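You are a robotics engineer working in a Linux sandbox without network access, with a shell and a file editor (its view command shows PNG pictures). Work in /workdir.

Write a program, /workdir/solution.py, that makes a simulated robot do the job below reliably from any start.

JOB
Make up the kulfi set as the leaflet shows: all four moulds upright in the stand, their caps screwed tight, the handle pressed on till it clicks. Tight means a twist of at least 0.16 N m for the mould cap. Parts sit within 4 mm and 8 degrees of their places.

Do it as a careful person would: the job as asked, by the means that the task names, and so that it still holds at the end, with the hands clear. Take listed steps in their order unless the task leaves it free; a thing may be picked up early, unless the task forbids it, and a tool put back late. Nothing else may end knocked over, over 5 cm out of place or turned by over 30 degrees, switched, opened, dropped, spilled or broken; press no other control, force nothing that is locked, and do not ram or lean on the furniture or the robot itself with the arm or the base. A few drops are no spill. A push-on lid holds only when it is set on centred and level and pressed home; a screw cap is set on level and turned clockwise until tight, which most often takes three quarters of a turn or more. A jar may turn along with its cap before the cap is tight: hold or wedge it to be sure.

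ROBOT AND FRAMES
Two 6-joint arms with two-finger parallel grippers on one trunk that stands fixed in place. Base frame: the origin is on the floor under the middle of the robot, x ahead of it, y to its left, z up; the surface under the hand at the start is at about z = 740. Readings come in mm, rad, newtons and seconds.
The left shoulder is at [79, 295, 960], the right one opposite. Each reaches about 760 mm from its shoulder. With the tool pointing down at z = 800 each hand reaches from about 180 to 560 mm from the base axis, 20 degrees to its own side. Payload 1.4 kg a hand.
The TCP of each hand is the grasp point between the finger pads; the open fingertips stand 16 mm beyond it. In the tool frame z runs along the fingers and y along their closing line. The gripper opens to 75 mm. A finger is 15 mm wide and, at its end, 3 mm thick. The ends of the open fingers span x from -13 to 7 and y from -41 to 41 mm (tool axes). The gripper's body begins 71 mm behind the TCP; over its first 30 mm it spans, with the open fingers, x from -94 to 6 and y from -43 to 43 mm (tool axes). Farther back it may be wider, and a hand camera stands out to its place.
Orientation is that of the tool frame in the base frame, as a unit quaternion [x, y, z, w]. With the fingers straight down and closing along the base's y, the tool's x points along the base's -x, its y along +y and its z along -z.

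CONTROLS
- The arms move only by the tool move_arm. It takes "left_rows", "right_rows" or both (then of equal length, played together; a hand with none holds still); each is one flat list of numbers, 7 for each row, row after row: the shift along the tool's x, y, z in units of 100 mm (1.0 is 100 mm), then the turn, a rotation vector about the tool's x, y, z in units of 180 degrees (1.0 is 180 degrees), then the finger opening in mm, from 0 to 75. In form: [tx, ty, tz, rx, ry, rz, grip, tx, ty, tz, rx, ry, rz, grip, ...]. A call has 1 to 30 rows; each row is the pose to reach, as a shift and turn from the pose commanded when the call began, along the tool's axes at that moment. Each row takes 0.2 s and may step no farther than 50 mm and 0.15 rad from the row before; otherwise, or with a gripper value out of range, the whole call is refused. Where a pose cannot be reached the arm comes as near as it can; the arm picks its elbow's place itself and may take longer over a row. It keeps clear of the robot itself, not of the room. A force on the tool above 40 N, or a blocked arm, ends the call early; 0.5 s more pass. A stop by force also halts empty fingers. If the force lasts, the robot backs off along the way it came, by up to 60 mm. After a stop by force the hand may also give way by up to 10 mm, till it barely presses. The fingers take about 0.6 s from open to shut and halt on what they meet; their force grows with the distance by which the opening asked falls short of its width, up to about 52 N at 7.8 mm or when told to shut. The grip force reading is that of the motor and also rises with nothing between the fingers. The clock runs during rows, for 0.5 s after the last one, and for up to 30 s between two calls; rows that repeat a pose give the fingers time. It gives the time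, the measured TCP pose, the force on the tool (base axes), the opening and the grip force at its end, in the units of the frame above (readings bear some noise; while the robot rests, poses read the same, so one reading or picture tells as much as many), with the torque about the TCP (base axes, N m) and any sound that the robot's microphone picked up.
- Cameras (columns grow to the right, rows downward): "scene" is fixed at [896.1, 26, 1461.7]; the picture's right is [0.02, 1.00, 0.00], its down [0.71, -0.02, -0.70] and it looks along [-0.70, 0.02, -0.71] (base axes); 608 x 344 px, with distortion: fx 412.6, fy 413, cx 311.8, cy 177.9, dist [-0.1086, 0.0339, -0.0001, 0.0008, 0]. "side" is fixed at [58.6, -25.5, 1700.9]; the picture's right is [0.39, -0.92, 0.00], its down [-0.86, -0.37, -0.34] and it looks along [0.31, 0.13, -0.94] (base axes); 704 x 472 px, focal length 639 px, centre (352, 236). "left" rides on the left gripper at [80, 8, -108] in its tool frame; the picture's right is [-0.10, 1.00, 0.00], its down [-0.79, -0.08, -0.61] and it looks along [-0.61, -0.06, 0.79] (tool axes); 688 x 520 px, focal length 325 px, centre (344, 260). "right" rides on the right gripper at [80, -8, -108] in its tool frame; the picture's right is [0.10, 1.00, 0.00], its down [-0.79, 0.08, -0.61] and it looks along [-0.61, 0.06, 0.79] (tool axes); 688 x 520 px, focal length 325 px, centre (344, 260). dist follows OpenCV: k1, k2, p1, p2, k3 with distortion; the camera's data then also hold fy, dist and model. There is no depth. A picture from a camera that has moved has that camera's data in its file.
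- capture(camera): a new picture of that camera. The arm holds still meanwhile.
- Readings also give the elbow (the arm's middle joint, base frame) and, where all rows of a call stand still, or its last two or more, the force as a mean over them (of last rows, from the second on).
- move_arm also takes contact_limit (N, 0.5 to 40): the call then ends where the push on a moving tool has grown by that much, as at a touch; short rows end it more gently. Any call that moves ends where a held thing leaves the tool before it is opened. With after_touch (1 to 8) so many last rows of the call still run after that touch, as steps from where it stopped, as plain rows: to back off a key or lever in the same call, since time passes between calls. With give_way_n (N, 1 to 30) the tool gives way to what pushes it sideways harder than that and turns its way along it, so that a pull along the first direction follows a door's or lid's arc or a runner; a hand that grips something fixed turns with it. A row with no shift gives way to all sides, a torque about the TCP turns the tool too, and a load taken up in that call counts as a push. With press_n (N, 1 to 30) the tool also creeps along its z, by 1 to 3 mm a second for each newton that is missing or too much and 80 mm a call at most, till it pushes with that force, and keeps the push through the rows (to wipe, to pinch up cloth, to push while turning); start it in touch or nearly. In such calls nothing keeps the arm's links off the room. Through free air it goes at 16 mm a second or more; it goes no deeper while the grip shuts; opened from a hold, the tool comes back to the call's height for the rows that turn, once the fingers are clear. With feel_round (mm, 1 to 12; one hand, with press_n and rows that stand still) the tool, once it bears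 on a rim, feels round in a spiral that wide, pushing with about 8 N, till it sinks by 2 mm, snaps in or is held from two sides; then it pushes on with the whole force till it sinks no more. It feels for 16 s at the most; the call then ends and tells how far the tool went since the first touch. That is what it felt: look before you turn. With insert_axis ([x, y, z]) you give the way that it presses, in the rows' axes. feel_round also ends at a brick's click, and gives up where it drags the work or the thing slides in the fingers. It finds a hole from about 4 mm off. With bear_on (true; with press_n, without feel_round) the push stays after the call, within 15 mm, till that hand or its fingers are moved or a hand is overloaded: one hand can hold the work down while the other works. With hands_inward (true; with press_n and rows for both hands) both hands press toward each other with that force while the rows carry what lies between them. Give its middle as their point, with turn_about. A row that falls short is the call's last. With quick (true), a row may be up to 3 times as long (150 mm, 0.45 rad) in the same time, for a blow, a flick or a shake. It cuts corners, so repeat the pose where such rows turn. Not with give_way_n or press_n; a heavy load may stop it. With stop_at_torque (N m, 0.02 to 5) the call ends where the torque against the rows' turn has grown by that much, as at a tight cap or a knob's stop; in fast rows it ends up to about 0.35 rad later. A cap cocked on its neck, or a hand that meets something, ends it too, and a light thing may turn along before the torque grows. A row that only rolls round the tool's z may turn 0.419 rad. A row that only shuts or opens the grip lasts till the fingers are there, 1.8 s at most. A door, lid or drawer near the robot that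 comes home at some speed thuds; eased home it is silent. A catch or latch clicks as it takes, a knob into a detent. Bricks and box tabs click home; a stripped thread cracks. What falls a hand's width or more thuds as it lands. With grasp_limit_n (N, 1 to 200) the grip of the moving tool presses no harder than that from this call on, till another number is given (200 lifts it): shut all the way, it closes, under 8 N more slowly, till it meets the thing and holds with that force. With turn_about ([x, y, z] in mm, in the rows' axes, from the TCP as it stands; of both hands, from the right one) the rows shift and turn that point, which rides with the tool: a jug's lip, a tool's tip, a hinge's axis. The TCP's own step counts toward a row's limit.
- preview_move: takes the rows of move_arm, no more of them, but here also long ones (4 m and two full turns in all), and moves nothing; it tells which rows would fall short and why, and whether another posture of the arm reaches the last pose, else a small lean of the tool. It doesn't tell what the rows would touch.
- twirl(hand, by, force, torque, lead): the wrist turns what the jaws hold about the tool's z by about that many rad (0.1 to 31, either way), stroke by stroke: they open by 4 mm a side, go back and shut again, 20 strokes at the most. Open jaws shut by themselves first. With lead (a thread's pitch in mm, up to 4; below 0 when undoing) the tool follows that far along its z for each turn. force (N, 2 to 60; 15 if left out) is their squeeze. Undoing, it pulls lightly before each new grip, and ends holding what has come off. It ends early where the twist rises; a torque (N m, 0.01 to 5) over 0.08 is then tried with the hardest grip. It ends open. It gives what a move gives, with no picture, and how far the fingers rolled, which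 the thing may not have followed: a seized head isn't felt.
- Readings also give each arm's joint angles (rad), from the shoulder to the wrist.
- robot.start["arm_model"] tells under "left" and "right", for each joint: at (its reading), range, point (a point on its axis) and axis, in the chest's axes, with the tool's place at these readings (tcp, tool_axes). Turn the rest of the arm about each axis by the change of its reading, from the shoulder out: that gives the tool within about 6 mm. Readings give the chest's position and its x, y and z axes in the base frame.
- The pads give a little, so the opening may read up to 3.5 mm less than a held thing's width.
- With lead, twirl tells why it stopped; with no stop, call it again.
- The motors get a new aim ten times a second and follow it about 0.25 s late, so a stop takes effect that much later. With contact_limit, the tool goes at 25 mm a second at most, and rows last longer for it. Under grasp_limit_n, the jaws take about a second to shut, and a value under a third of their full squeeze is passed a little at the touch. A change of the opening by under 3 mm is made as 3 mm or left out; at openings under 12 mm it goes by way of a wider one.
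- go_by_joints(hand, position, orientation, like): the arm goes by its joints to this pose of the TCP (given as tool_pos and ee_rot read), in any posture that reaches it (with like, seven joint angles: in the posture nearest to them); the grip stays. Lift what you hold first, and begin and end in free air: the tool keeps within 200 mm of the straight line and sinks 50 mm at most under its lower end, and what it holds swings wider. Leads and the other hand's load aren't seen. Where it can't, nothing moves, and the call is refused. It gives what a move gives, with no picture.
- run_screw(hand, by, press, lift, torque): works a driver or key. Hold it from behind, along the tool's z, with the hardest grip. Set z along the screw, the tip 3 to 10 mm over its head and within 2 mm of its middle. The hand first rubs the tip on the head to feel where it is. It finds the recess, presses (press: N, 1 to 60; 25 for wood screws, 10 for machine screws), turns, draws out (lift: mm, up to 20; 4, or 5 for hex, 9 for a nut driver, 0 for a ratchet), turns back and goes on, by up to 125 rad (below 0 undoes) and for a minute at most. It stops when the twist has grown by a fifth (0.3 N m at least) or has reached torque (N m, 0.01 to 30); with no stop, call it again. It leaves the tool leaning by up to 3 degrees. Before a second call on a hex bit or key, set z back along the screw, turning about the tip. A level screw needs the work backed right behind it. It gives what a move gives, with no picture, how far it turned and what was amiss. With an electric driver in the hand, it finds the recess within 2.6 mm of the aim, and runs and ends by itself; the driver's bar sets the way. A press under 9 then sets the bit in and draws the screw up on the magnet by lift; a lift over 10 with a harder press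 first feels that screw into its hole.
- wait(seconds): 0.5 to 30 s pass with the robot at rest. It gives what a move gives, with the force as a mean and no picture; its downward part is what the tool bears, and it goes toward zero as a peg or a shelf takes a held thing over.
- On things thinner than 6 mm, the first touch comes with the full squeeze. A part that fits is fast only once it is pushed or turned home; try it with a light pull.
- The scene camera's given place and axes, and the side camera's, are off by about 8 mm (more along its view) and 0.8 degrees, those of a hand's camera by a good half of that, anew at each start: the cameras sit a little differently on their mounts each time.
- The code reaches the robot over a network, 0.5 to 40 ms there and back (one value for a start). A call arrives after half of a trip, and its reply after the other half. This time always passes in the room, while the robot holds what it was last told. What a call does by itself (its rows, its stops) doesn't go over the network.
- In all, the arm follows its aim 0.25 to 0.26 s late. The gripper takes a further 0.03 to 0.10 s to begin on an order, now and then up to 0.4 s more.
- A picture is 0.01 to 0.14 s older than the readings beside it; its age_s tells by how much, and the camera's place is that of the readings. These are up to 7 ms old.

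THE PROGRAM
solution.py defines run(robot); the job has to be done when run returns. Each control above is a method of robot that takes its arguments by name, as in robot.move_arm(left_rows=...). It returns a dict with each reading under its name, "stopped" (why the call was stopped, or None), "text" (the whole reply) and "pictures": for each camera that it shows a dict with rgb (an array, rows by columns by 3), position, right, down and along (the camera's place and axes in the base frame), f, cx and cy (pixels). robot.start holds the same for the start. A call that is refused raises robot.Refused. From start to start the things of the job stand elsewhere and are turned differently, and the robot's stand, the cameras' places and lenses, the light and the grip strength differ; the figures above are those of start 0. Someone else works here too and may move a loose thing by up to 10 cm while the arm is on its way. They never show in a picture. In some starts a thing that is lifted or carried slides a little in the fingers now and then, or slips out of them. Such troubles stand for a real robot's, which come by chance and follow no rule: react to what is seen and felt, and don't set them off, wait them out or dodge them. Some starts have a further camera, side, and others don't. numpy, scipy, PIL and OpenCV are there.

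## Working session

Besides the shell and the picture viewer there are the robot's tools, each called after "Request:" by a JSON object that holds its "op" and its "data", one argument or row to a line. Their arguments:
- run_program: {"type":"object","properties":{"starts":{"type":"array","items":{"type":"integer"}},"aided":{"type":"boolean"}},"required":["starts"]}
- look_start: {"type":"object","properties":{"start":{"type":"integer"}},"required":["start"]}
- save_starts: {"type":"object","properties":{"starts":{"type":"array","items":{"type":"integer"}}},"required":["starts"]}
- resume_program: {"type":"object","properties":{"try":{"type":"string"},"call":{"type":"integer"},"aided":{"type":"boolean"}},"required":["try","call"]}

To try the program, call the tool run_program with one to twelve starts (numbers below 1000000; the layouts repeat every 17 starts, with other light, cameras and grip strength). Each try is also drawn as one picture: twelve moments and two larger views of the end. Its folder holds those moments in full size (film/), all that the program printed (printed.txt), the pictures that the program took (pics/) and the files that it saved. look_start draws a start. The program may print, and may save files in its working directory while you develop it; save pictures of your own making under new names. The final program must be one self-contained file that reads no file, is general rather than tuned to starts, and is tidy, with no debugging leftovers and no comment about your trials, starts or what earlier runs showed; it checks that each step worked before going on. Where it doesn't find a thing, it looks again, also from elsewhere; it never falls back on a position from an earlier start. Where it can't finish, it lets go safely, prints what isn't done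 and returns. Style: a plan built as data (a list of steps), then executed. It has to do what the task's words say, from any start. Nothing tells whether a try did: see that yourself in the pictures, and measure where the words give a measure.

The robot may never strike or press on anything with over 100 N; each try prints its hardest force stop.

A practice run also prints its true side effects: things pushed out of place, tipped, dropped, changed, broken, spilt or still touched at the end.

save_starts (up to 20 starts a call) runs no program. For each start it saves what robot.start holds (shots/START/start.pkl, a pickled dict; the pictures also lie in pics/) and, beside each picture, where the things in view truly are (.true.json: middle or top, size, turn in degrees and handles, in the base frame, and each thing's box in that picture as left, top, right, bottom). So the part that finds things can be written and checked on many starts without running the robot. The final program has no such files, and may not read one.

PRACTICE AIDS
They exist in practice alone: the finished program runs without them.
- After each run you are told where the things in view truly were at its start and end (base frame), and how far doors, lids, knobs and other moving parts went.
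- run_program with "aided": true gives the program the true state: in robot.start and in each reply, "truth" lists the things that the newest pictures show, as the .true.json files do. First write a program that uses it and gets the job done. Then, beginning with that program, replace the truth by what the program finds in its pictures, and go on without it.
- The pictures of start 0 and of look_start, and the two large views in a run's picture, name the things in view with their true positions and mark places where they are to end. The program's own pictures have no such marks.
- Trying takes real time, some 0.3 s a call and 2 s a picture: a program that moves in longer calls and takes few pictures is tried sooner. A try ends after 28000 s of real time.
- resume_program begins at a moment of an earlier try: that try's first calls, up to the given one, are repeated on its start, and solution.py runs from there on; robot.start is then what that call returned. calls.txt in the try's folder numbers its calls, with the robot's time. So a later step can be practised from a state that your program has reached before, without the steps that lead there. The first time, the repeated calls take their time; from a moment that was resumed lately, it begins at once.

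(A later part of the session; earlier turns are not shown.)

```bash
mkdir -p /workdir/dev && cd /workdir/dev && cat > kin.py <<'EOF'
import numpy as np
from scipy.spatial.transform import Rotation as Rot
SIDE={'left':1.0,'right':-1.0}
def rx(a): c,s=np.cos(a),np.sin(a); return np.array([[1,0,0],[0,c,-s],[0,s,c]])
def ry(a): c,s=np.cos(a),np.sin(a); return np.array([[c,0,s],[0,1,0],[-s,0,c]])
def rz(a): c,s=np.cos(a),np.sin(a); return np.array([[c,-s,0],[s,c,0],[0,0,1]])
def pose(R,p):
    T=np.eye(4); T[:3,:3]=R; T[:3,3]=p; return T
L1,L2,BEND,L3=264.0,252.24,0.2402,73.9
TCP=np.array([43.6,0,166.6])
LO=np.array([-2.583,-1.536,0.035,-1.536,0.035,-2.059]); HI=np.array([3.019,2.059,3.054,1.536,3.107,2.059])
def fk(hand,q,pts=False):
    s=SIDE[hand]; A=rz(-s*q[0]); b=np.array([60,300*s,960.])
    sh=b+A@[20,0,0]; el=sh+A@ry(q[1])@[0,0,L1]; w4=el+A@ry(q[1]+q[2]-BEND)@[0,0,L2]
    B=A@ry(q[1]+q[2]+q[3]); w=w4+B@[0,0,L3]
    R=B@rx(-s*(q[4]-np.pi/2))@rz(-s*q[5])
    T=pose(R,w+R@TCP)
    return (T,np.array([sh,el,w4,w])) if pts else T
def ik(hand,T):
    """returns q, margin (rad, negative if out of reach)"""
    s=SIDE[hand]; R=T[:3,:3]; w=T[:3,3]-R@TCP-[60,300*s,960]
    psi=np.arctan2(w[1],w[0]); M=rz(-psi)@R
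    beta=np.arcsin(np.clip(M[1,2],-1,1)); th=np.arctan2(M[0,2],M[2,2])%(2*np.pi)
    G=(ry(th)@rx(-beta)).T@M; gam=np.arctan2(G[1,0],G[0,0])
    r=np.hypot(w[0],w[1])-20-L3*np.sin(th); h=w[2]-L3*np.cos(th); d=np.hypot(r,h)
    c=(d*d-L1*L1-L2*L2)/(2*L1*L2); e=np.arccos(np.clip(c,-1,1))
    q2=np.arctan2(r,h)-np.arctan2(L2*np.sin(e),L1+L2*np.cos(e)); q3=e+BEND
    q=np.array([-s*psi,q2,q3,th-q2-q3,np.pi/2+s*beta,-s*gam])
    m=min((q-LO).min(),(HI-q).min(),(L1+L2-d)/100)
    return q,m
if __name__=='__main__':
    import pickle
    for s in range(6):
        d=pickle.load(open(f'/workdir/shots/{s}/start.pkl','rb'))
        for h in SIDE:
            q=np.array(d['arm_model'][h]['at'])[[0,1,3,4,5,6]]; T=fk(h,q)
            Rr=Rot.from_quat(d[h+'_ee_rot']).as_matrix()
            print(h,(T[:3,3]-d[h+'_tool_pos']).round(1),np.degrees(Rot.from_matrix(T[:3,:3].T@Rr).as_rotvec()).round(2),(ik(h,T)[0]-q).round(4).max())
EOF
python3 kin.py
cat > reach.py <<'EOF'
from kin import *
DOWN=np.diag([-1.,1,-1])
for st in [(365,55),(365,-45),(415,105),(465,105),(465,-45),(515,105),(515,5)]:
    print('stand',st)
    for dx,dy in [(-39,39),(-39,-39),(39,39),(39,-39)]:
        o=[]
        for h in SIDE:
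            ok=[a for a in range(-180,180,10) if ik(h,pose(rz(np.radians(a))@DOWN,[st[0]+dx,st[1]+dy,860]))[1]>0.03]
            o.append(f'{h}:{len(ok)*10}')
        print('   ',dx,dy,o)
print('mould lean-back range')
for b in [(315,55),(315,-45),(365,105),(415,-45),(415,105),(465,105),(465,5)]:
    o=[]
    for dx,dy in [(-67,190),(-67,265),(68,190),(68,265)]:
        ok=[a for a in range(-60,90,3) if ik('left',pose(ry(np.radians(a))@DOWN,[b[0]+dx+25,b[1]+dy,772]))[1]>0.02]
        o.append((min(ok),max(ok)))
    print(b,o)
EOF
python3 reach.py
```

```text
left [ 0.3  0.  -0.2] [-0.02 -0.04 -0.04] 0.0
right [ 0.5 -0.  -0.2] [0.05 0.01 0.05] -0.0
left [ 0.3 -0.1 -0.3] [-0.03  0.02  0.04] 0.0
right [ 0.6 -0.2 -0.4] [-0.02 -0.02 -0.01] -0.0
left [ 0.5 -0.1 -0.2] [-0.   -0.02 -0.02] -0.0
right [ 0.3 -0.   0.2] [0.02 0.07 0.03] 0.0
left [ 0.5  0.  -0.2] [0.08 0.05 0.01] 0.0
right [ 0.5 -0.1 -0.3] [-0.09  0.05 -0.07] 0.0
left [ 0.5 -0.  -0.2] [-0.08 -0.03  0.05] -0.0
right [ 0.3  0.2 -0.1] [-0.01  0.05 -0.03] 0.0
left [ 0.5 -0.1 -0.3] [-0.05  0.03 -0.07] 0.0
right [ 0.2 -0.  -0.1] [ 0.02 -0.   -0.01] 0.0
stand (365, 55)
    -39 39 ['left:250', 'right:180']
    -39 -39 ['left:240', 'right:250']
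    39 39 ['left:250', 'right:30']
    39 -39 ['left:250', 'right:240']
stand (365, -45)
    -39 39 ['left:250', 'right:240']
    -39 -39 ['left:240', 'right:250']
    39 39 ['left:240', 'right:250']
    39 -39 ['left:50', 'right:240']
stand (415, 105)
    -39 39 ['left:240', 'right:0']
    -39 -39 ['left:240', 'right:160']
    39 39 ['left:240', 'right:0']
    39 -39 ['left:250', 'right:0']
stand (465, 105)
    -39 39 ['left:240', 'right:0']
    -39 -39 ['left:240', 'right:40']
    39 39 ['left:230', 'right:0']
    39 -39 ['left:90', 'right:0']
stand (465, -45)
    -39 39 ['left:180', 'right:240']
    -39 -39 ['left:10', 'right:250']
    39 39 ['left:0', 'right:0']
    39 -39 ['left:0', 'right:110']
stand (515, 105)
    -39 39 ['left:250', 'right:0']
    -39 -39 ['left:180', 'right:0']
    39 39 ['left:40', 'right:0']
    39 -39 ['left:0', 'right:0']
stand (515, 5)
    -39 39 ['left:130', 'right:0']
    -39 -39 ['left:0', 'right:110']
    39 39 ['left:0', 'right:0']
    39 -39 ['left:0', 'right:0']
mould lean-back range
(315, 55) [(-39, 57), (-36, 57), (-60, 30), (-60, 30)]
(315, -45) [(-60, 51), (-42, 54), (-60, 24), (-60, 27)]
(365, 105) [(-48, 45), (-54, 45), (-60, 18), (-60, 18)]
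(415, -45) [(-60, 33), (-60, 36), (-60, 3), (-60, 6)]
(415, 105) [(-60, 36), (-60, 36), (-60, 9), (-60, 6)]
(465, 105) [(-60, 27), (-60, 24), (-60, -3), (-60, -6)]
(465, 5) [(-60, 24), (-60, 27), (-60, -6), (-60, -3)]
```

```bash
cd /workdir/dev && cat > base0.py <<'EOF'
import pickle, time
DOWN=np.diag([-1.,1,-1])
def rotvec(R): return Rot.from_matrix(R).as_rotvec()
def rotm(v): return Rot.from_rotvec(v).as_matrix()
class Bot:
    def __init__(s,robot):
        s.r=robot; s.last=robot.start; s.log=[]; s.cmd={h:s.read(h) for h in SIDE}; s.grip={h:75. for h in SIDE}; s.n=0
    def read(s,h): return pose(Rot.from_quat(s.last[h+'_ee_rot']).as_matrix(),s.last[h+'_tool_pos'])
    def call(s,name,**k):
        t=time.time(); r=getattr(s.r,name)(**k); s.n+=1
        if 'left_tool_pos' in r: s.last=r
        s.log.append((name,k,r,{h:s.cmd[h].copy() for h in SIDE})); s.dt=time.time()-t
        return r
    def save(s): pickle.dump(s.log,open('log.pkl','wb'))
    def show(s,h,tag=''):
        T=s.read(h); C=s.cmd[h]; r=s.last
        print(s.n,tag,h,'t',r['t'],'pos',T[:3,3].round(1),'err',(T[:3,3]-C[:3,3]).round(1),np.degrees(rotvec(T[:3,:3]@C[:3,:3].T)).round(1),'F',r[h+'_ft_force'],'M',r[h+'_wrist_torque'],'g',r[h+'_grip_width'],r[h+'_grasp_force'],r['stopped'] or '',r.get('sound',''))
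    def move(s,h,T,grip=None,step=35.,turn=.12,hold=0,**k):
        if grip is not None: s.grip[h]=grip
        C=s.cmd[h]; d=C[:3,:3].T@(T[:3,3]-C[:3,3]); w=rotvec(C[:3,:3].T@T[:3,:3])
        n=max(1,int(np.ceil(max(np.linalg.norm(d)/step,np.linalg.norm(w)/turn))))
        if n+hold>30:
            s.move(h,C@pose(rotm(w/2),d/2),None,step,turn,**k); return s.move(h,T,None,step,turn,hold,**k)
        rows=[]
        for i in list(range(1,n+1))+[n]*hold: rows+=list(d*i/n/100)+list(w*i/n/np.pi)+[s.grip[h]]
        s.cmd[h]=T.copy()
        r=s.call('move_arm',**{h+'_rows':[float(x) for x in rows]},**k)
        if r['stopped']: s.cmd[h]=s.read(h)
        return r
    def truth(s,name,r=None):
        t=(r or s.r.start)['truth']
        t=t['things'] if isinstance(t,dict) else t
        return [o for o in t if o['name']==name]
def P(x,y,z,yaw=0,pitch=0,roll=0): return pose(rz(np.radians(yaw))@ry(np.radians(-pitch))@DOWN@rz(np.radians(roll)),[x,y,z])
EOF
cat > e1.py <<'EOF'
def run(robot):
    b=Bot(robot)
    print({k:type(v) for k,v in robot.start.items()}); print(str(robot.start['truth'])[:400])
    r=b.move('right',P(264,-250,973)); b.show('right'); print(r['text']); print(list(r), list(r['pictures']), b.dt)
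    for T in [P(430,55,900),P(430,55,840),P(430,100,850,yaw=-40),P(370,120,830,yaw=-40,pitch=25),P(400,150,900),P(330,280,860),P(320,245,810),P(320,245,900)]:
        b.move('left',T); b.show('left')
        r=b.call('capture',camera='left'); print(b.dt, list(r['pictures']))
    print(r['text'])
    b.move('left',P(415,150,880),grip=0); b.show('left')
    b.move('left',P(415,140,814),grip=0); b.show('left')
    b.call('capture',camera='left')
    b.move('left',P(376,140,806),grip=0); b.show('left')
    r=b.move('left',P(376,95,806),contact_limit=8); b.show('left'); print(r['text'])
    b.call('capture',camera='left');b.call('capture',camera='scene')
    b.move('left',P(376,150,806)); b.show('left')
    b.move('left',P(376,150,900),grip=75); b.show('left')
    b.move('right',P(290,-197,830)); b.show('right'); b.call('capture',camera='right')
    b.move('right',P(290,-102,820)); b.show('right'); b.call('capture',camera='right')
    b.move('right',P(290,-102,920)); b.show('right')
    b.save()
EOF
mk(){ (sed '/^if __name__/,$d' kin.py; cat "$@") > ../solution.py; }; mk base0.py e1.py
```

```text
(no output)
```

Request:
{"op": "run_program", "data": {
  "starts": [0],
  "aided": true
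}}

```text
start 0: the program ran to its end; ended at 24 s after 31 calls; force stops 0; side effects: none; picture: runs/003_start0/film.png
truly, at the start (base frame, mm): kulfi mould middle [298.0, 245.0, 768.0], turned -90.0 degrees; kulfi mould middle [298.0, 320.0, 768.0], turned -90.0 degrees; kulfi mould middle [433.0, 245.0, 768.0], turned -90.0 degrees; kulfi mould middle [433.0, 320.0, 768.0], turned -90.0 degrees; mould cap middle [282.0, 121.0, 760.0], turned 65.0 degrees; mould cap middle [363.0, -234.0, 760.0], turned -110.0 degrees; mould cap middle [456.0, -157.0, 760.0], turned 74.0 degrees; mould cap middle [289.0, -102.0, 760.0], turned 138.0 degrees; stand handle middle [266.0, -197.0, 763.0], turned -87.0 degrees; green kit board middle [365.0, 55.0, 750.0], turned -90.0 degrees; kulfi stand middle [415.0, 55.0, 779.0], turned -90.0 degrees; kulfi set leaflet middle [640.0, 60.0, 873.0], turned -94.0 degrees
truly, at the end (base frame, mm): kulfi mould middle [298.0, 245.0, 768.0], turned -90.0 degrees; kulfi mould middle [298.0, 320.0, 768.0], turned -90.0 degrees; kulfi mould middle [433.0, 245.0, 768.0], turned -90.0 degrees; kulfi mould middle [433.0, 320.0, 768.0], turned -90.0 degrees; mould cap middle [282.0, 121.0, 760.0], turned 65.0 degrees; mould cap middle [363.0, -234.0, 760.0], turned -110.0 degrees; mould cap middle [456.0, -157.0, 760.0], turned 74.0 degrees; mould cap middle [289.0, -102.0, 760.0], turned 138.0 degrees; stand handle middle [256.0, -168.0, 764.0], turned -164.0 degrees; kulfi stand middle [415.0, 55.0, 779.0], turned -90.0 degrees; green kit board middle [365.0, 55.0, 750.0], turned -90.0 degrees; kulfi set leaflet middle [640.0, 60.0, 873.0], turned -94.0 degrees
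0.05] g 75.1 0.1  
0.713132381439209 ['left']
16  left t 13.5 pos [318.4 246.  897.1] err [-1.6  1.  -2.9] [ 0.1  0.5 -0.2] F [-0.6, 0.8, -1.9] M [0.04, -0.05, -0.03] g 75.1 0.0  
0.4736957550048828 ['left']
taken
18  left t 14.8 pos [413.6 150.6 881.2] err [-1.4  0.6  1.2] [-0.3 -0.2 -0.3] F [-8.7, 2.8, -0.8] M [-0.04, -0.07, -0.04] g 0.0 40.3  
19  left t 15.8 pos [416.8 140.3 817.6] err [1.8 0.3 3.6] [-0.5 -0.5 -0.2] F [2.2, -0.3, 1.5] M [-0.04, 0.09, -0.02] g 0.0 40.0  
21  left t 16.7 pos [376.2 140.3 805. ] err [ 0.2  0.3 -1. ] [-0.2  0.3 -0.3] F [5.3, -1.3, -0.3] M [0.0, 0.07, -0.02] g 0.0 40.0  
22  left t 17.9 pos [373.7 134.2 804.8] err [0. 0. 0.] [0. 0. 0.] F [2.1, -0.9, -0.7] M [-0.01, -0.04, 0.06] g 0.0 39.7 stopped in row 1 (left hand): the force on the tool changed by as much as was asked; the commanded pose now lies on the row's line, as far along as the tool got 
t: 17.9
left_tool_pos: [373.7, 134.2, 804.8]
left_ee_rot: [0.002, 1.0, -0.003, -0.002]
left_ft_force: [2.1, -0.9, -0.7]
left_wrist_torque: [-0.01, -0.04, 0.06]
left_grip_width: 0.0
left_grasp_force: 39.7
left_joint angles: [0.431, 0.637, 0.0, 1.703, 0.803, 1.566, 0.428]
left_elbow: [220.8, 225.9, 1172.0]
right_tool_pos: [264.5, -249.5, 972.2]
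right_ee_rot: [-0.001, 1.0, -0.002, -0.002]
right_ft_force: [0.8, -0.9, -0.3]
right_wrist_torque: [-0.02, -0.01, 0.01]
right_grip_width: 75.1
right_grasp_force: 0.1
right_joint angles: [0.202, -0.066, 0.0, 1.922, 1.292, 1.573, 0.201]
right_elbow: [62.1, -300.1, 1222.9]
left joints allow a turn about the tool's z of: [2.618, -1.571]
chest position: [0.1, 0.4, 960.0]
chest axes: [[1.0, 0.0, 0.0], [0.0, 1.0, 0.0], [0.0, 0.0, 1.0]]
stopped in row 1 (left hand): the force on the tool changed by as much as was asked; the commanded pose now lies on the row's line, as far along as the tool got
25  left t 18.7 pos [376.4 149.4 805.4] err [ 0.4 -0.6 -0.6] [0.2 0.1 0.3] F [2.6, -2.0, -1.2] M [0.0, 0.01, 0.02] g 0.0 40.1  
26  left t 19.8 pos [376.1 150.5 896.1] err [ 0.1  0.5 -3.9] [0.3 0.3 0. ] F [3.8, -1.7, -1.3] M [-0.05, -0.01, -0.01] g 75.1 0.0  
27  right t 21.4 pos [ 291.4 -198.2  831.9] err [ 1.4 -1.2  1.9] [ 0.1 -0.3  0.2] F [-0.8, -0.5, 2.8] M [-0.03, 0.06, 0.09] g 75.1 0.0  
29  right t 22.5 pos [ 289.2 -102.1  819. ] err [-0.8 -0.1 -1. ] [0.2 0.  0.2] F [-4.7, -3.6, 1.1] M [0.02, 0.01, 0.09] g 75.1 0.1  
31  right t 23.7 pos [ 289.1 -103.6  915.6] err [-0.9 -1.6 -4.4] [-0.2  0.6  0. ] F [-1.4, -0.2, -3.0] M [0.08, -0.07, -0.02] g 75.1 0.1
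```

```bash
cd /workdir/runs/003_start0; head -22 printed.txt | cut -c1-250; ls . pics | tr '\n' ' '; head -5 calls.txt | cut -c1-200
cat > /workdir/dev/mont.py <<'EOF'
import sys
from PIL import Image, ImageDraw
def mont(files,cols=3,scale=1.0,out='/tmp/m1.png',crop=None):
    ims=[Image.open(f).convert('RGB') for f in files]
    if crop: ims=[i.crop(crop) for i in ims]
    ims=[i.resize((int(i.width*scale),int(i.height*scale)),Image.LANCZOS) for i in ims]
    w=max(i.width for i in ims); h=max(i.height for i in ims)
    W=Image.new('RGB',(w*cols,h*((len(ims)+cols-1)//cols)))
    for k,(i,f) in enumerate(zip(ims,files)):
        ImageDraw.Draw(i).text((3,3),f.split('/')[-1],fill=(255,255,0)); W.paste(i,((k%cols)*w,(k//cols)*h))
    W.save(out)
if __name__=='__main__':
    a=sys.argv[1:]; crop=None
    if a[2].startswith('c='): crop=tuple(int(x) for x in a.pop(2)[2:].split(','))
    mont(a[2:],int(a[0]),float(a[1]),crop=crop)
EOF
```

```text
{'stopped': <class 'NoneType'>, 'text': <class 'str'>, 't': <class 'float'>, 'left_tool_pos': <class 'list'>, 'left_ee_rot': <class 'list'>, 'left_ft_force': <class 'list'>, 'left_wrist_torque': <class 'list'>, 'left_grip_width': <class 'float'>, 'le
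[{'name': 'kulfi mould', 'centre': [298.0, 245.0, 768.0], 'size': [42.0, 41.0, 97.0], 'yaw': -90.0, 'tilt': 83, 'foot_top_z': [742.0, 794.0]}, {'name': 'kulfi mould', 'centre': [298.0, 320.0, 768.0], 'size': [42.0, 41.0, 97.0], 'yaw': -90.0, 'tilt': 
1  right t 1.8 pos [ 264.2 -249.1  972.3] err [ 0.2  0.9 -0.7] [-0.3  0.1  0.2] F [4.0, 1.8, 1.4] M [-0.02, 0.0, -0.06] g 75.1 0.1  
t: 1.8
left_tool_pos: [321.8, 230.3, 1019.0]
left_ee_rot: [0.0, 1.0, 0.002, 0.002]
left_ft_force: [-0.7, 1.2, -0.6]
left_wrist_torque: [-0.02, 0.0, 0.04]
left_grip_width: 75.1
left_grasp_force: 0.0
left_joint angles: [0.227, 0.166, 0.0, 1.489, 1.484, 1.576, 0.227]
left_elbow: [122.0, 285.9, 1220.0]
right_tool_pos: [264.2, -249.1, 972.3]
right_ee_rot: [-0.002, 1.0, -0.003, -0.001]
right_ft_force: [4.0, 1.8, 1.4]
right_wrist_torque: [-0.02, 0.0, -0.06]
right_grip_width: 75.1
right_grasp_force: 0.1
right_joint angles: [0.206, -0.068, 0.0, 1.92, 1.292, 1.576, 0.202]
right_elbow: [62.1, -300.1, 1222.9]
right joints allow a turn about the tool's z of: [1.92, -2.443]
chest position: [0.1, 0.4, 960.0]
.: calls.txt film film.png log.pkl pics printed.txt solution.py  pics: 000_left.json 000_left.png 000_right.json 000_right.png 000_scene.json 000_scene.png 000_side.json 000_side.png 003_left.json 003_left.png 005_left.json 005_left.png 008_left.json 008_left.png 010_left.json 010_left.png 012_left.json 012_left.png 014_left.json 014_left.png 017_left.json 017_left.png 019_left.json 019_left.png 022_left.json 022_left.png 026_left.json 026_left.png 027_scene.json 027_scene.png 031_right.json 031_right.png 033_right.json 033_right.png 1 1.8 s move_arm
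2 3.7 s move_arm
3 3.7 s capture
4 4.7 s move_arm
5 4.7 s capture
```

```bash
cd /workdir/runs/003_start0/pics; python3 /workdir/dev/mont.py 3 1 003_left.png 005_left.png 008_left.png 010_left.png 014_left.png 017_left.png 026_left.png 031_right.png 033_right.png
```

```text
(no output)
```

View /tmp/m1.png

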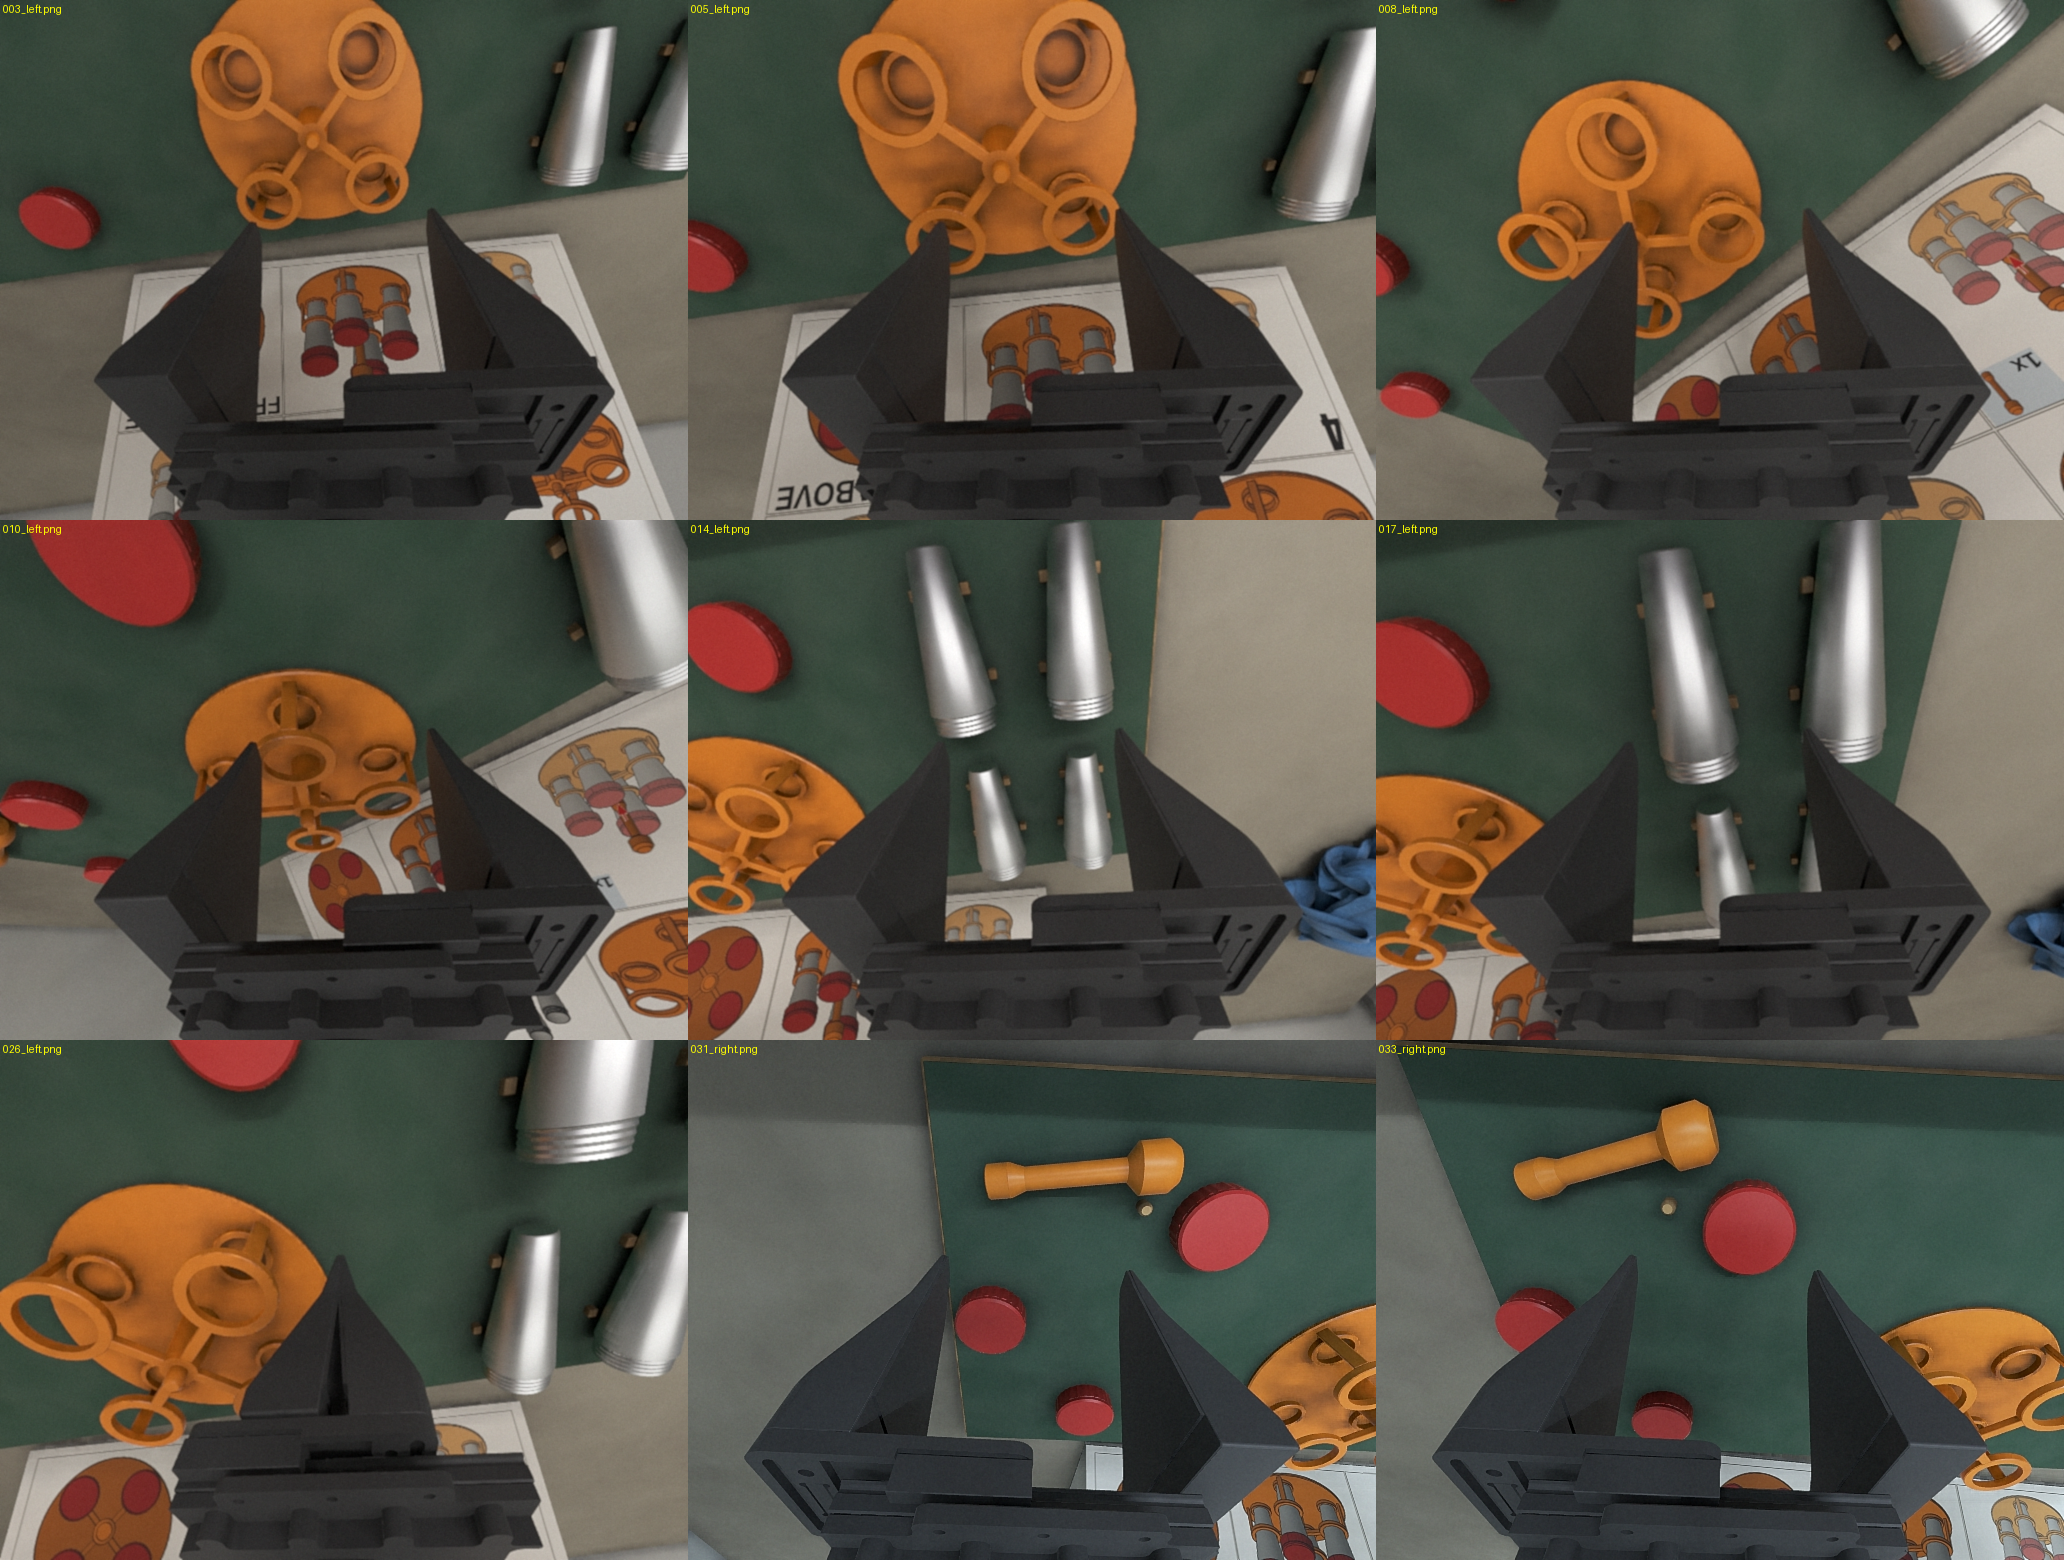

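```bash
cd /workdir/dev && cat > mk.sh <<'EOF'
#!/bin/bash
cd /workdir/dev; (sed '/^if __name__/,$d' kin.py; cat "$@") > ../solution.py
EOF
chmod +x mk.sh; cat > e2.py <<'EOF'
def run(robot):
    b=Bot(robot)
    b.move('right',P(264,-250,973))
    b.move('left',P(376,150,880),grip=0)
    b.move('left',P(376,150,800)); b.show('left')
    for y in (120,112,104,96):
        b.move('left',P(376,y,800),step=5); b.show('left')
        r=b.call('capture',camera='left'); print(b.truth('kulfi stand',r))
    b.move('left',P(376,150,800))
    b.move('left',P(376,150,880),grip=62)
    b.move('left',P(330,245,880)); b.move('left',P(330,245,800)); b.call('capture',camera='left')
    b.move('left',P(330,245,774)); b.show('left'); b.call('capture',camera='left')
    b.move('left',P(330,245,774),grip=0,grasp_limit_n=12); b.show('left'); b.call('capture',camera='left')
    b.move('left',P(330,245,880)); b.show('left')
    for f in (12,6,4,3,2,1.5,1):
        b.move('left',P(330,245,880),grip=0,grasp_limit_n=f,hold=5); b.show('left',f)
        r=b.call('capture',camera='left'); print([(o['centre'],o['tilt']) for o in b.truth('kulfi mould',r)])
    b.call('capture',camera='side')
    b.save()
EOF
./mk.sh base0.py e2.py
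```

```text
(no output)
```

Request:
{"op": "run_program", "data": {
  "starts": [0],
  "aided": true
}}

```text
start 0: the program ran to its end; ended at 31 s after 36 calls; force stops 0; side effects: kulfi mould0 is still touched; picture: runs/004_start0/film.png
truly, at the start (base frame, mm): kulfi mould middle [298.0, 245.0, 768.0], turned -90.0 degrees; kulfi mould middle [298.0, 320.0, 768.0], turned -90.0 degrees; kulfi mould middle [433.0, 245.0, 768.0], turned -90.0 degrees; kulfi mould middle [433.0, 320.0, 768.0], turned -90.0 degrees; mould cap middle [282.0, 121.0, 760.0], turned 65.0 degrees; mould cap middle [363.0, -234.0, 760.0], turned -110.0 degrees; mould cap middle [456.0, -157.0, 760.0], turned 74.0 degrees; mould cap middle [289.0, -102.0, 760.0], turned 138.0 degrees; stand handle middle [266.0, -197.0, 763.0], turned -87.0 degrees; green kit board middle [365.0, 55.0, 750.0], turned -90.0 degrees; kulfi stand middle [415.0, 55.0, 779.0], turned -90.0 degrees; kulfi set leaflet middle [640.0, 60.0, 873.0], turned -94.0 degrees
truly, at the end (base frame, mm): kulfi mould middle [298.0, 248.0, 873.0], turned -87.0 degrees; kulfi mould middle [298.0, 320.0, 768.0], turned -90.0 degrees; kulfi mould middle [433.0, 245.0, 768.0], turned -90.0 degrees; kulfi mould middle [433.0, 320.0, 768.0], turned -90.0 degrees; mould cap middle [282.0, 121.0, 760.0], turned 65.0 degrees; mould cap middle [363.0, -234.0, 760.0], turned -110.0 degrees; mould cap middle [456.0, -157.0, 760.0], turned 74.0 degrees; mould cap middle [289.0, -102.0, 760.0], turned 138.0 degrees; stand handle middle [267.0, -197.0, 764.0], turned -19.0 degrees; green kit board middle [365.0, 55.0, 750.0], turned -90.0 degrees; kulfi stand middle [415.0, 51.0, 779.0],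 turned -89.0 degrees; kulfi set leaflet middle [640.0, 60.0, 873.0], turned -94.0 degrees
.0, 54.0], 'yaw': -90.0, 'tilt': 0, 'foot_top_z': [752.0, 806.0]}]
10  left t 9.0 pos [374.6 101.4 802.9] err [-1.4  5.4  2.9] [ 0.8  0.1 -0.2] F [-2.5, 4.2, 0.9] M [-0.06, -0.05, -0.02] g 0.0 40.1  
[{'name': 'kulfi stand', 'centre': [415.0, 51.0, 779.0], 'size': [160.0, 160.0, 54.0], 'yaw': -89.0, 'tilt': 0, 'foot_top_z': [752.0, 806.0]}]
17  left t 14.3 pos [330.5 245.6 776.3] err [0.5 0.6 2.3] [ 0.3 -0.2  0.2] F [0.0, -1.4, 3.0] M [0.07, 0.04, -0.04] g 61.7 0.0  
19  left t 16.4 pos [329.2 244.1 774.6] err [-0.8 -0.9  0.6] [-0.5  0.  -0.1] F [1.0, -0.8, 0.7] M [0.03, 0.02, 0.06] g 40.7 13.0  
21  left t 17.8 pos [327.2 244.6 877. ] err [-2.8 -0.4 -3. ] [-0.3  0.5 -0.3] F [1.9, 0.0, -1.1] M [-0.03, -0.08, -0.03] g 40.7 12.5  
22 12 left t 19.5 pos [327.4 244.9 876.9] err [-2.6 -0.1 -3.1] [-0.3  0.5 -0.2] F [-0.7, 0.1, -1.9] M [0.0, -0.01, 0.01] g 40.7 12.7  
[([297.0, 248.0, 871.0], 84), ([298.0, 320.0, 768.0], 83), ([433.0, 245.0, 768.0], 83), ([433.0, 320.0, 768.0], 83)]
24 6 left t 21.3 pos [328.2 244.9 877.5] err [-1.8 -0.1 -2.5] [ 0.   0.3 -0.3] F [-0.4, -0.3, -1.7] M [-0.02, -0.02, -0.01] g 40.9 6.2  
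[([297.0, 249.0, 871.0], 84), ([298.0, 320.0, 768.0], 83), ([433.0, 245.0, 768.0], 83), ([433.0, 320.0, 768.0], 83)]
26 4 left t 23.0 pos [328.2 244.9 877.5] err [-1.8 -0.1 -2.5] [ 0.   0.3 -0.3] F [0.4, 0.9, -1.8] M [-0.07, -0.03, -0.01] g 40.9 6.2  
[([297.0, 249.0, 871.0], 84), ([298.0, 320.0, 768.0], 83), ([433.0, 245.0, 768.0], 83), ([433.0, 320.0, 768.0], 83)]
28 3 left t 24.8 pos [328.3 244.9 877.5] err [-1.7 -0.1 -2.5] [ 0.   0.3 -0.3] F [-0.8, -0.5, -1.9] M [-0.03, -0.04, 0.0] g 40.9 6.1  
[([297.0, 249.0, 871.0], 84), ([298.0, 320.0, 768.0], 83), ([433.0, 245.0, 768.0], 83), ([433.0, 320.0, 768.0], 83)]
30 2 left t 26.6 pos [328.4 245.4 878.9] err [-1.6  0.4 -1.1] [0.  0.3 0. ] F [-0.4, -0.2, -0.5] M [-0.04, -0.01, -0.02] g 40.9 5.1  
[([298.0, 249.0, 872.0], 83), ([298.0, 320.0, 768.0], 83), ([433.0, 245.0, 768.0], 83), ([433.0, 320.0, 768.0], 83)]
32 1.5 left t 28.3 pos [328.4 245.4 878.9] err [-1.6  0.4 -1.1] [0.  0.3 0. ] F [-1.3, -0.6, -0.6] M [0.01, 0.0, 0.0] g 40.9 5.9  
[([298.0, 249.0, 872.0], 83), ([298.0, 320.0, 768.0], 83), ([433.0, 245.0, 768.0], 83), ([433.0, 320.0, 768.0], 83)]
34 1 left t 30.6 pos [329.6 245.8 879.3] err [-0.4  0.8 -0.7] [-0.1  0.1  0.1] F [1.8, -1.0, -0.5] M [0.02, -0.04, -0.01] g 40.9 4.9  
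[([298.0, 248.0, 873.0], 83), ([298.0, 320.0, 768.0], 83), ([433.0, 245.0, 768.0], 83), ([433.0, 320.0, 768.0], 83)]
```

```bash
cd /workdir
python3 - <<'EOF'
import pickle,numpy as np,json,cv2
from scipy.spatial.transform import Rotation as Rot
for s in range(17):
    d=pickle.load(open(f'shots/{s}/start.pkl','rb'))
    o=[]
    for h in('left','right'):
        p=d['pictures'][h]; R=Rot.from_quat(d[h+'_ee_rot']).as_matrix()
        im=p['rgb'].astype(float)
        g=np.median(im[440:500,250:450].reshape(-1,3),0)
        w=im/g*g.mean(); hsv=cv2.cvtColor((w/255).astype(np.float32),cv2.COLOR_RGB2HSV)
        gr=(hsv[...,0]>90)&(hsv[...,0]<190)&(hsv[...,1]>.2)
        og=(hsv[...,0]>15)&(hsv[...,0]<50)&(hsv[...,1]>.55)
        o.append(f"f{p['f']} {'dist' in p} {(R.T@(p['position']-d[h+'_tool_pos'])).round(0)} grip{g} gr{np.median(hsv[gr],0).round(2)} or{np.median(hsv[og],0).round(2)}")
    print(s,*o[:1+(s%4==0)],sep='\n   ' if s%4==0 else ' ')
EOF
```

```text
0
   f324.9 False [  79.    8. -108.] grip[50. 49. 49.] gr[136.11   0.23   0.3 ] or[26.91  0.76  0.7 ]
   f324.9 False [  80.   -7. -106.] grip[45. 49. 53.] gr[135.67   0.23   0.29] or[25.56  0.74  0.69]
1 f324.9 False [  80.    8. -108.] grip[45. 46. 48.] gr[134.64   0.22   0.29] or[26.12  0.76  0.64]
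2 f324.9 False [  79.    8. -108.] grip[47. 47. 48.] gr[135.     0.24   0.32] or[27.75  0.76  0.75]
3 f324.9 False [  80.    8. -108.] grip[41. 42. 43.] gr[134.47   0.23   0.29] or[26.9   0.77  0.67]
4
   f324.9 False [  79.    8. -108.] grip[45. 45. 45.] gr[142.86   0.26   0.31] or[28.29  0.76  0.65]
   f324.9 False [  80.   -6. -106.] grip[48. 46. 45.] gr[142.85   0.25   0.34] or[26.65  0.72  0.68]
5 f324.9 False [  80.    8. -108.] grip[44. 46. 50.] gr[133.8    0.24   0.29] or[26.86  0.77  0.65]
6 f324.9 False [  80.    8. -108.] grip[57. 54. 53.] gr[139.14   0.24   0.33] or[27.67  0.76  0.76]
7 f324.9 False [  79.    7. -108.] grip[48. 47. 45.] gr[142.32   0.24   0.3 ] or[28.19  0.75  0.72]
8
   f324.9 False [  79.    8. -108.] grip[40. 38. 37.] gr[140.93   0.25   0.24] or[27.42  0.76  0.56]
   f324.9 False [  80.   -7. -106.] grip[46. 46. 45.] gr[138.51   0.23   0.26] or[25.25  0.73  0.6 ]
9 f324.9 False [  79.    8. -108.] grip[49. 47. 47.] gr[138.93   0.24   0.31] or[27.2   0.75  0.65]
10 f324.9 False [  79.    8. -108.] grip[40. 40. 41.] gr[137.47   0.22   0.25] or[26.36  0.77  0.59]
11 f324.9 False [  79.    8. -108.] grip[51. 49. 49.] gr[134.55   0.24   0.32] or[28.07  0.77  0.76]
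12
   f324.9 False [  80.    8. -108.] grip[51. 49. 48.] gr[141.03   0.24   0.29] or[26.33  0.76  0.6 ]
   f324.9 False [  80.   -7. -106.] grip[53. 47. 45.] gr[140.23   0.24   0.29] or[26.73  0.73  0.58]
13 f324.9 False [  79.    8. -108.] grip[45. 45. 44.] gr[140.11   0.22   0.28] or[26.44  0.76  0.66]
14 f324.9 False [  79.    8. -108.] grip[47. 45. 45.] gr[141.01   0.26   0.32] or[27.51  0.76  0.62]
15 f324.9 False [  79.    8. -108.] grip[49. 48. 47.] gr[139.38   0.23   0.29] or[27.25  0.76  0.67]
16
   f324.9 False [  79.    8. -108.] grip[48. 48. 48.] gr[136.     0.23   0.3 ] or[27.    0.75  0.71]
   f324.9 False [  80.   -7. -106.] grip[40. 40. 41.] gr[134.87   0.25   0.26] or[26.88  0.71  0.59]
```

```bash
cd /workdir/dev && cat > e3.py <<'EOF'
def look(p,z,roll=0):
    z=np.array(z,float); z/=np.linalg.norm(z); x=np.array([0,0,-1.])+z[2]*z; x/=np.linalg.norm(x)
    return pose(np.c_[x,np.cross(z,x),z]@rz(np.radians(roll)),p)
def run(robot):
    b=Bot(robot)
    b.move('right',P(330,-250,973))
    for g in (75,50,25,0):
        b.move('left',P(420,480,880),grip=g,hold=3); b.move('right',P(400,-480,880),grip=g,hold=3); b.show('left');b.show('right')
        b.call('capture',camera='left'); b.call('capture',camera='right')
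    b.move('left',P(330,280,950),grip=75); b.move('right',P(330,-250,950),grip=75)
    b.move('left',P(360,150,900)); 
    b.move('right',look([380,-60,1010],[.25,1,-.25])); b.show('right')
    for yaw in (0,-90,60):
        b.move('left',P(360,170,900,yaw=yaw)); b.show('left'); b.call('capture',camera='right'); b.call('capture',camera='left')
    b.save()
EOF
./mk.sh base0.py e3.py
```

```text
(no output)
```

Request:
{"op": "run_program", "data": {
  "starts": [2],
  "aided": true
}}

```text
start 2: the program ran to its end; ended at 35 s after 30 calls; force stops 0; side effects: none; picture: runs/005_start2/film.png
truly, at the start (base frame, mm): kulfi mould middle [298.0, 245.0, 768.0], turned -90.0 degrees; kulfi mould middle [298.0, 320.0, 768.0], turned -90.0 degrees; kulfi mould middle [433.0, 245.0, 768.0], turned -90.0 degrees; kulfi mould middle [433.0, 320.0, 768.0], turned -90.0 degrees; mould cap middle [448.0, -177.0, 760.0], turned -131.0 degrees; mould cap middle [275.0, -216.0, 760.0], turned 147.0 degrees; mould cap middle [413.0, -88.0, 760.0], turned 152.0 degrees; mould cap middle [485.0, -277.0, 756.0], turned -31.0 degrees; stand handle middle [363.0, -272.0, 757.0], turned -83.0 degrees; green kit board middle [365.0, 55.0, 750.0], turned -90.0 degrees; kulfi stand middle [415.0, 55.0, 779.0], turned -90.0 degrees; kulfi set leaflet middle [649.0, -13.0, 873.0], turned -93.0 degrees
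truly, at the end (base frame, mm): kulfi mould middle [298.0, 245.0, 768.0], turned -90.0 degrees; kulfi mould middle [298.0, 320.0, 768.0], turned -90.0 degrees; kulfi mould middle [433.0, 245.0, 768.0], turned -90.0 degrees; kulfi mould middle [433.0, 320.0, 768.0], turned -90.0 degrees; mould cap middle [448.0, -177.0, 760.0], turned -131.0 degrees; mould cap middle [275.0, -216.0, 760.0], turned 147.0 degrees; mould cap middle [413.0, -88.0, 760.0], turned 152.0 degrees; mould cap middle [485.0, -277.0, 756.0], turned -31.0 degrees; stand handle middle [363.0, -272.0, 757.0], turned -83.0 degrees; kulfi stand middle [415.0, 55.0, 779.0], turned -90.0 degrees; green kit board middle [365.0, 55.0, 750.0], turned -90.0 degrees; kulfi set leaflet middle [649.0, -13.0, 873.0], turned -93.0 degrees
3  left t 7.4 pos [420.  478.6 882.1] err [ 0.  -1.4  2.1] [ 0.5 -0.3  0.1] F [-2.4, -2.2, -0.6] M [0.07, 0.02, 0.08] g 75.1 0.1  
3  right t 7.4 pos [ 397.7 -479.7  881.2] err [-2.3  0.3  1.2] [-0.5  0.2  0.1] F [-3.0, 2.2, -0.5] M [-0.06, 0.03, 0.0] g 75.1 0.0  
7  left t 10.5 pos [420.3 478.5 881. ] err [ 0.3 -1.5  1. ] [ 0.3 -0.2  0.1] F [-2.3, -0.9, -0.5] M [0.03, -0.05, -0.02] g 50.0 0.1  
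7  right t 10.5 pos [ 397.8 -479.5  881.1] err [-2.2  0.5  1.1] [-0.3  0.1  0.1] F [-2.8, 2.3, -0.7] M [-0.01, 0.0, -0.06] g 50.0 0.1  
11  left t 13.5 pos [420.6 478.3 881.1] err [ 0.6 -1.7  1.1] [ 0.1 -0.1  0.1] F [-2.7, -1.5, -0.8] M [0.06, 0.02, 0.03] g 25.0 0.0  
11  right t 13.5 pos [ 399.1 -479.7  880.3] err [-0.9  0.3  0.3] [-0.5 -0.1  0.1] F [-2.9, 1.3, -0.6] M [-0.07, -0.02, 0.02] g 25.0 0.1  
15  left t 16.6 pos [421.2 478.3 881.2] err [ 1.2 -1.7  1.2] [ 0.2 -0.2  0.1] F [1.2, -1.5, 0.5] M [0.01, -0.02, 0.01] g 0.0 46.0  
15  right t 16.6 pos [ 398.8 -479.4  880.4] err [-1.2  0.6  0.4] [-0.3  0.   0.1] F [-3.2, 1.9, -0.2] M [-0.04, -0.02, -0.01] g 0.0 45.7  
21  right t 25.9 pos [ 380.7  -61.2 1012.6] err [ 0.7 -1.2  2.6] [-0.1 -0.2 -0.5] F [-0.6, -0.5, 2.5] M [-0.1, 0.12, -0.07] g 75.1 0.1  
22  left t 26.6 pos [359.3 166.5 899.6] err [-0.7 -3.5 -0.4] [-0.3  0.6  0.1] F [4.1, -2.4, -0.3] M [-0.04, 0.05, 0.08] g 74.9 0.1  
25  left t 29.9 pos [360.8 170.8 898.8] err [ 0.8  0.8 -1.2] [0.2 0.5 0.3] F [3.7, -1.9, 0.2] M [0.01, 0.03, 0.04] g 74.9 0.0  
28  left t 34.9 pos [360.2 169.1 898.8] err [ 0.2 -0.9 -1.2] [ 0.1  0.2 -0.5] F [-1.9, -0.3, -0.6] M [-0.06, -0.02, -0.04] g 74.9 0.1
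```

```bash
cd /workdir/runs/005_start2/pics; ls *.png | tr '\n' ' '; f=($(ls *_left.png)); g=($(ls *_right.png)); python3 /workdir/dev/mont.py 3 1 ${f[1]} ${f[3]} ${f[4]} ${g[5]} ${g[6]} ${g[7]}
```

```text
000_left.png 000_right.png 000_scene.png 000_side.png 005_left.png 006_right.png 009_left.png 010_right.png 014_left.png 015_right.png 018_left.png 019_right.png 027_right.png 028_left.png 030_right.png 031_left.png 034_right.png 035_left.png 
```

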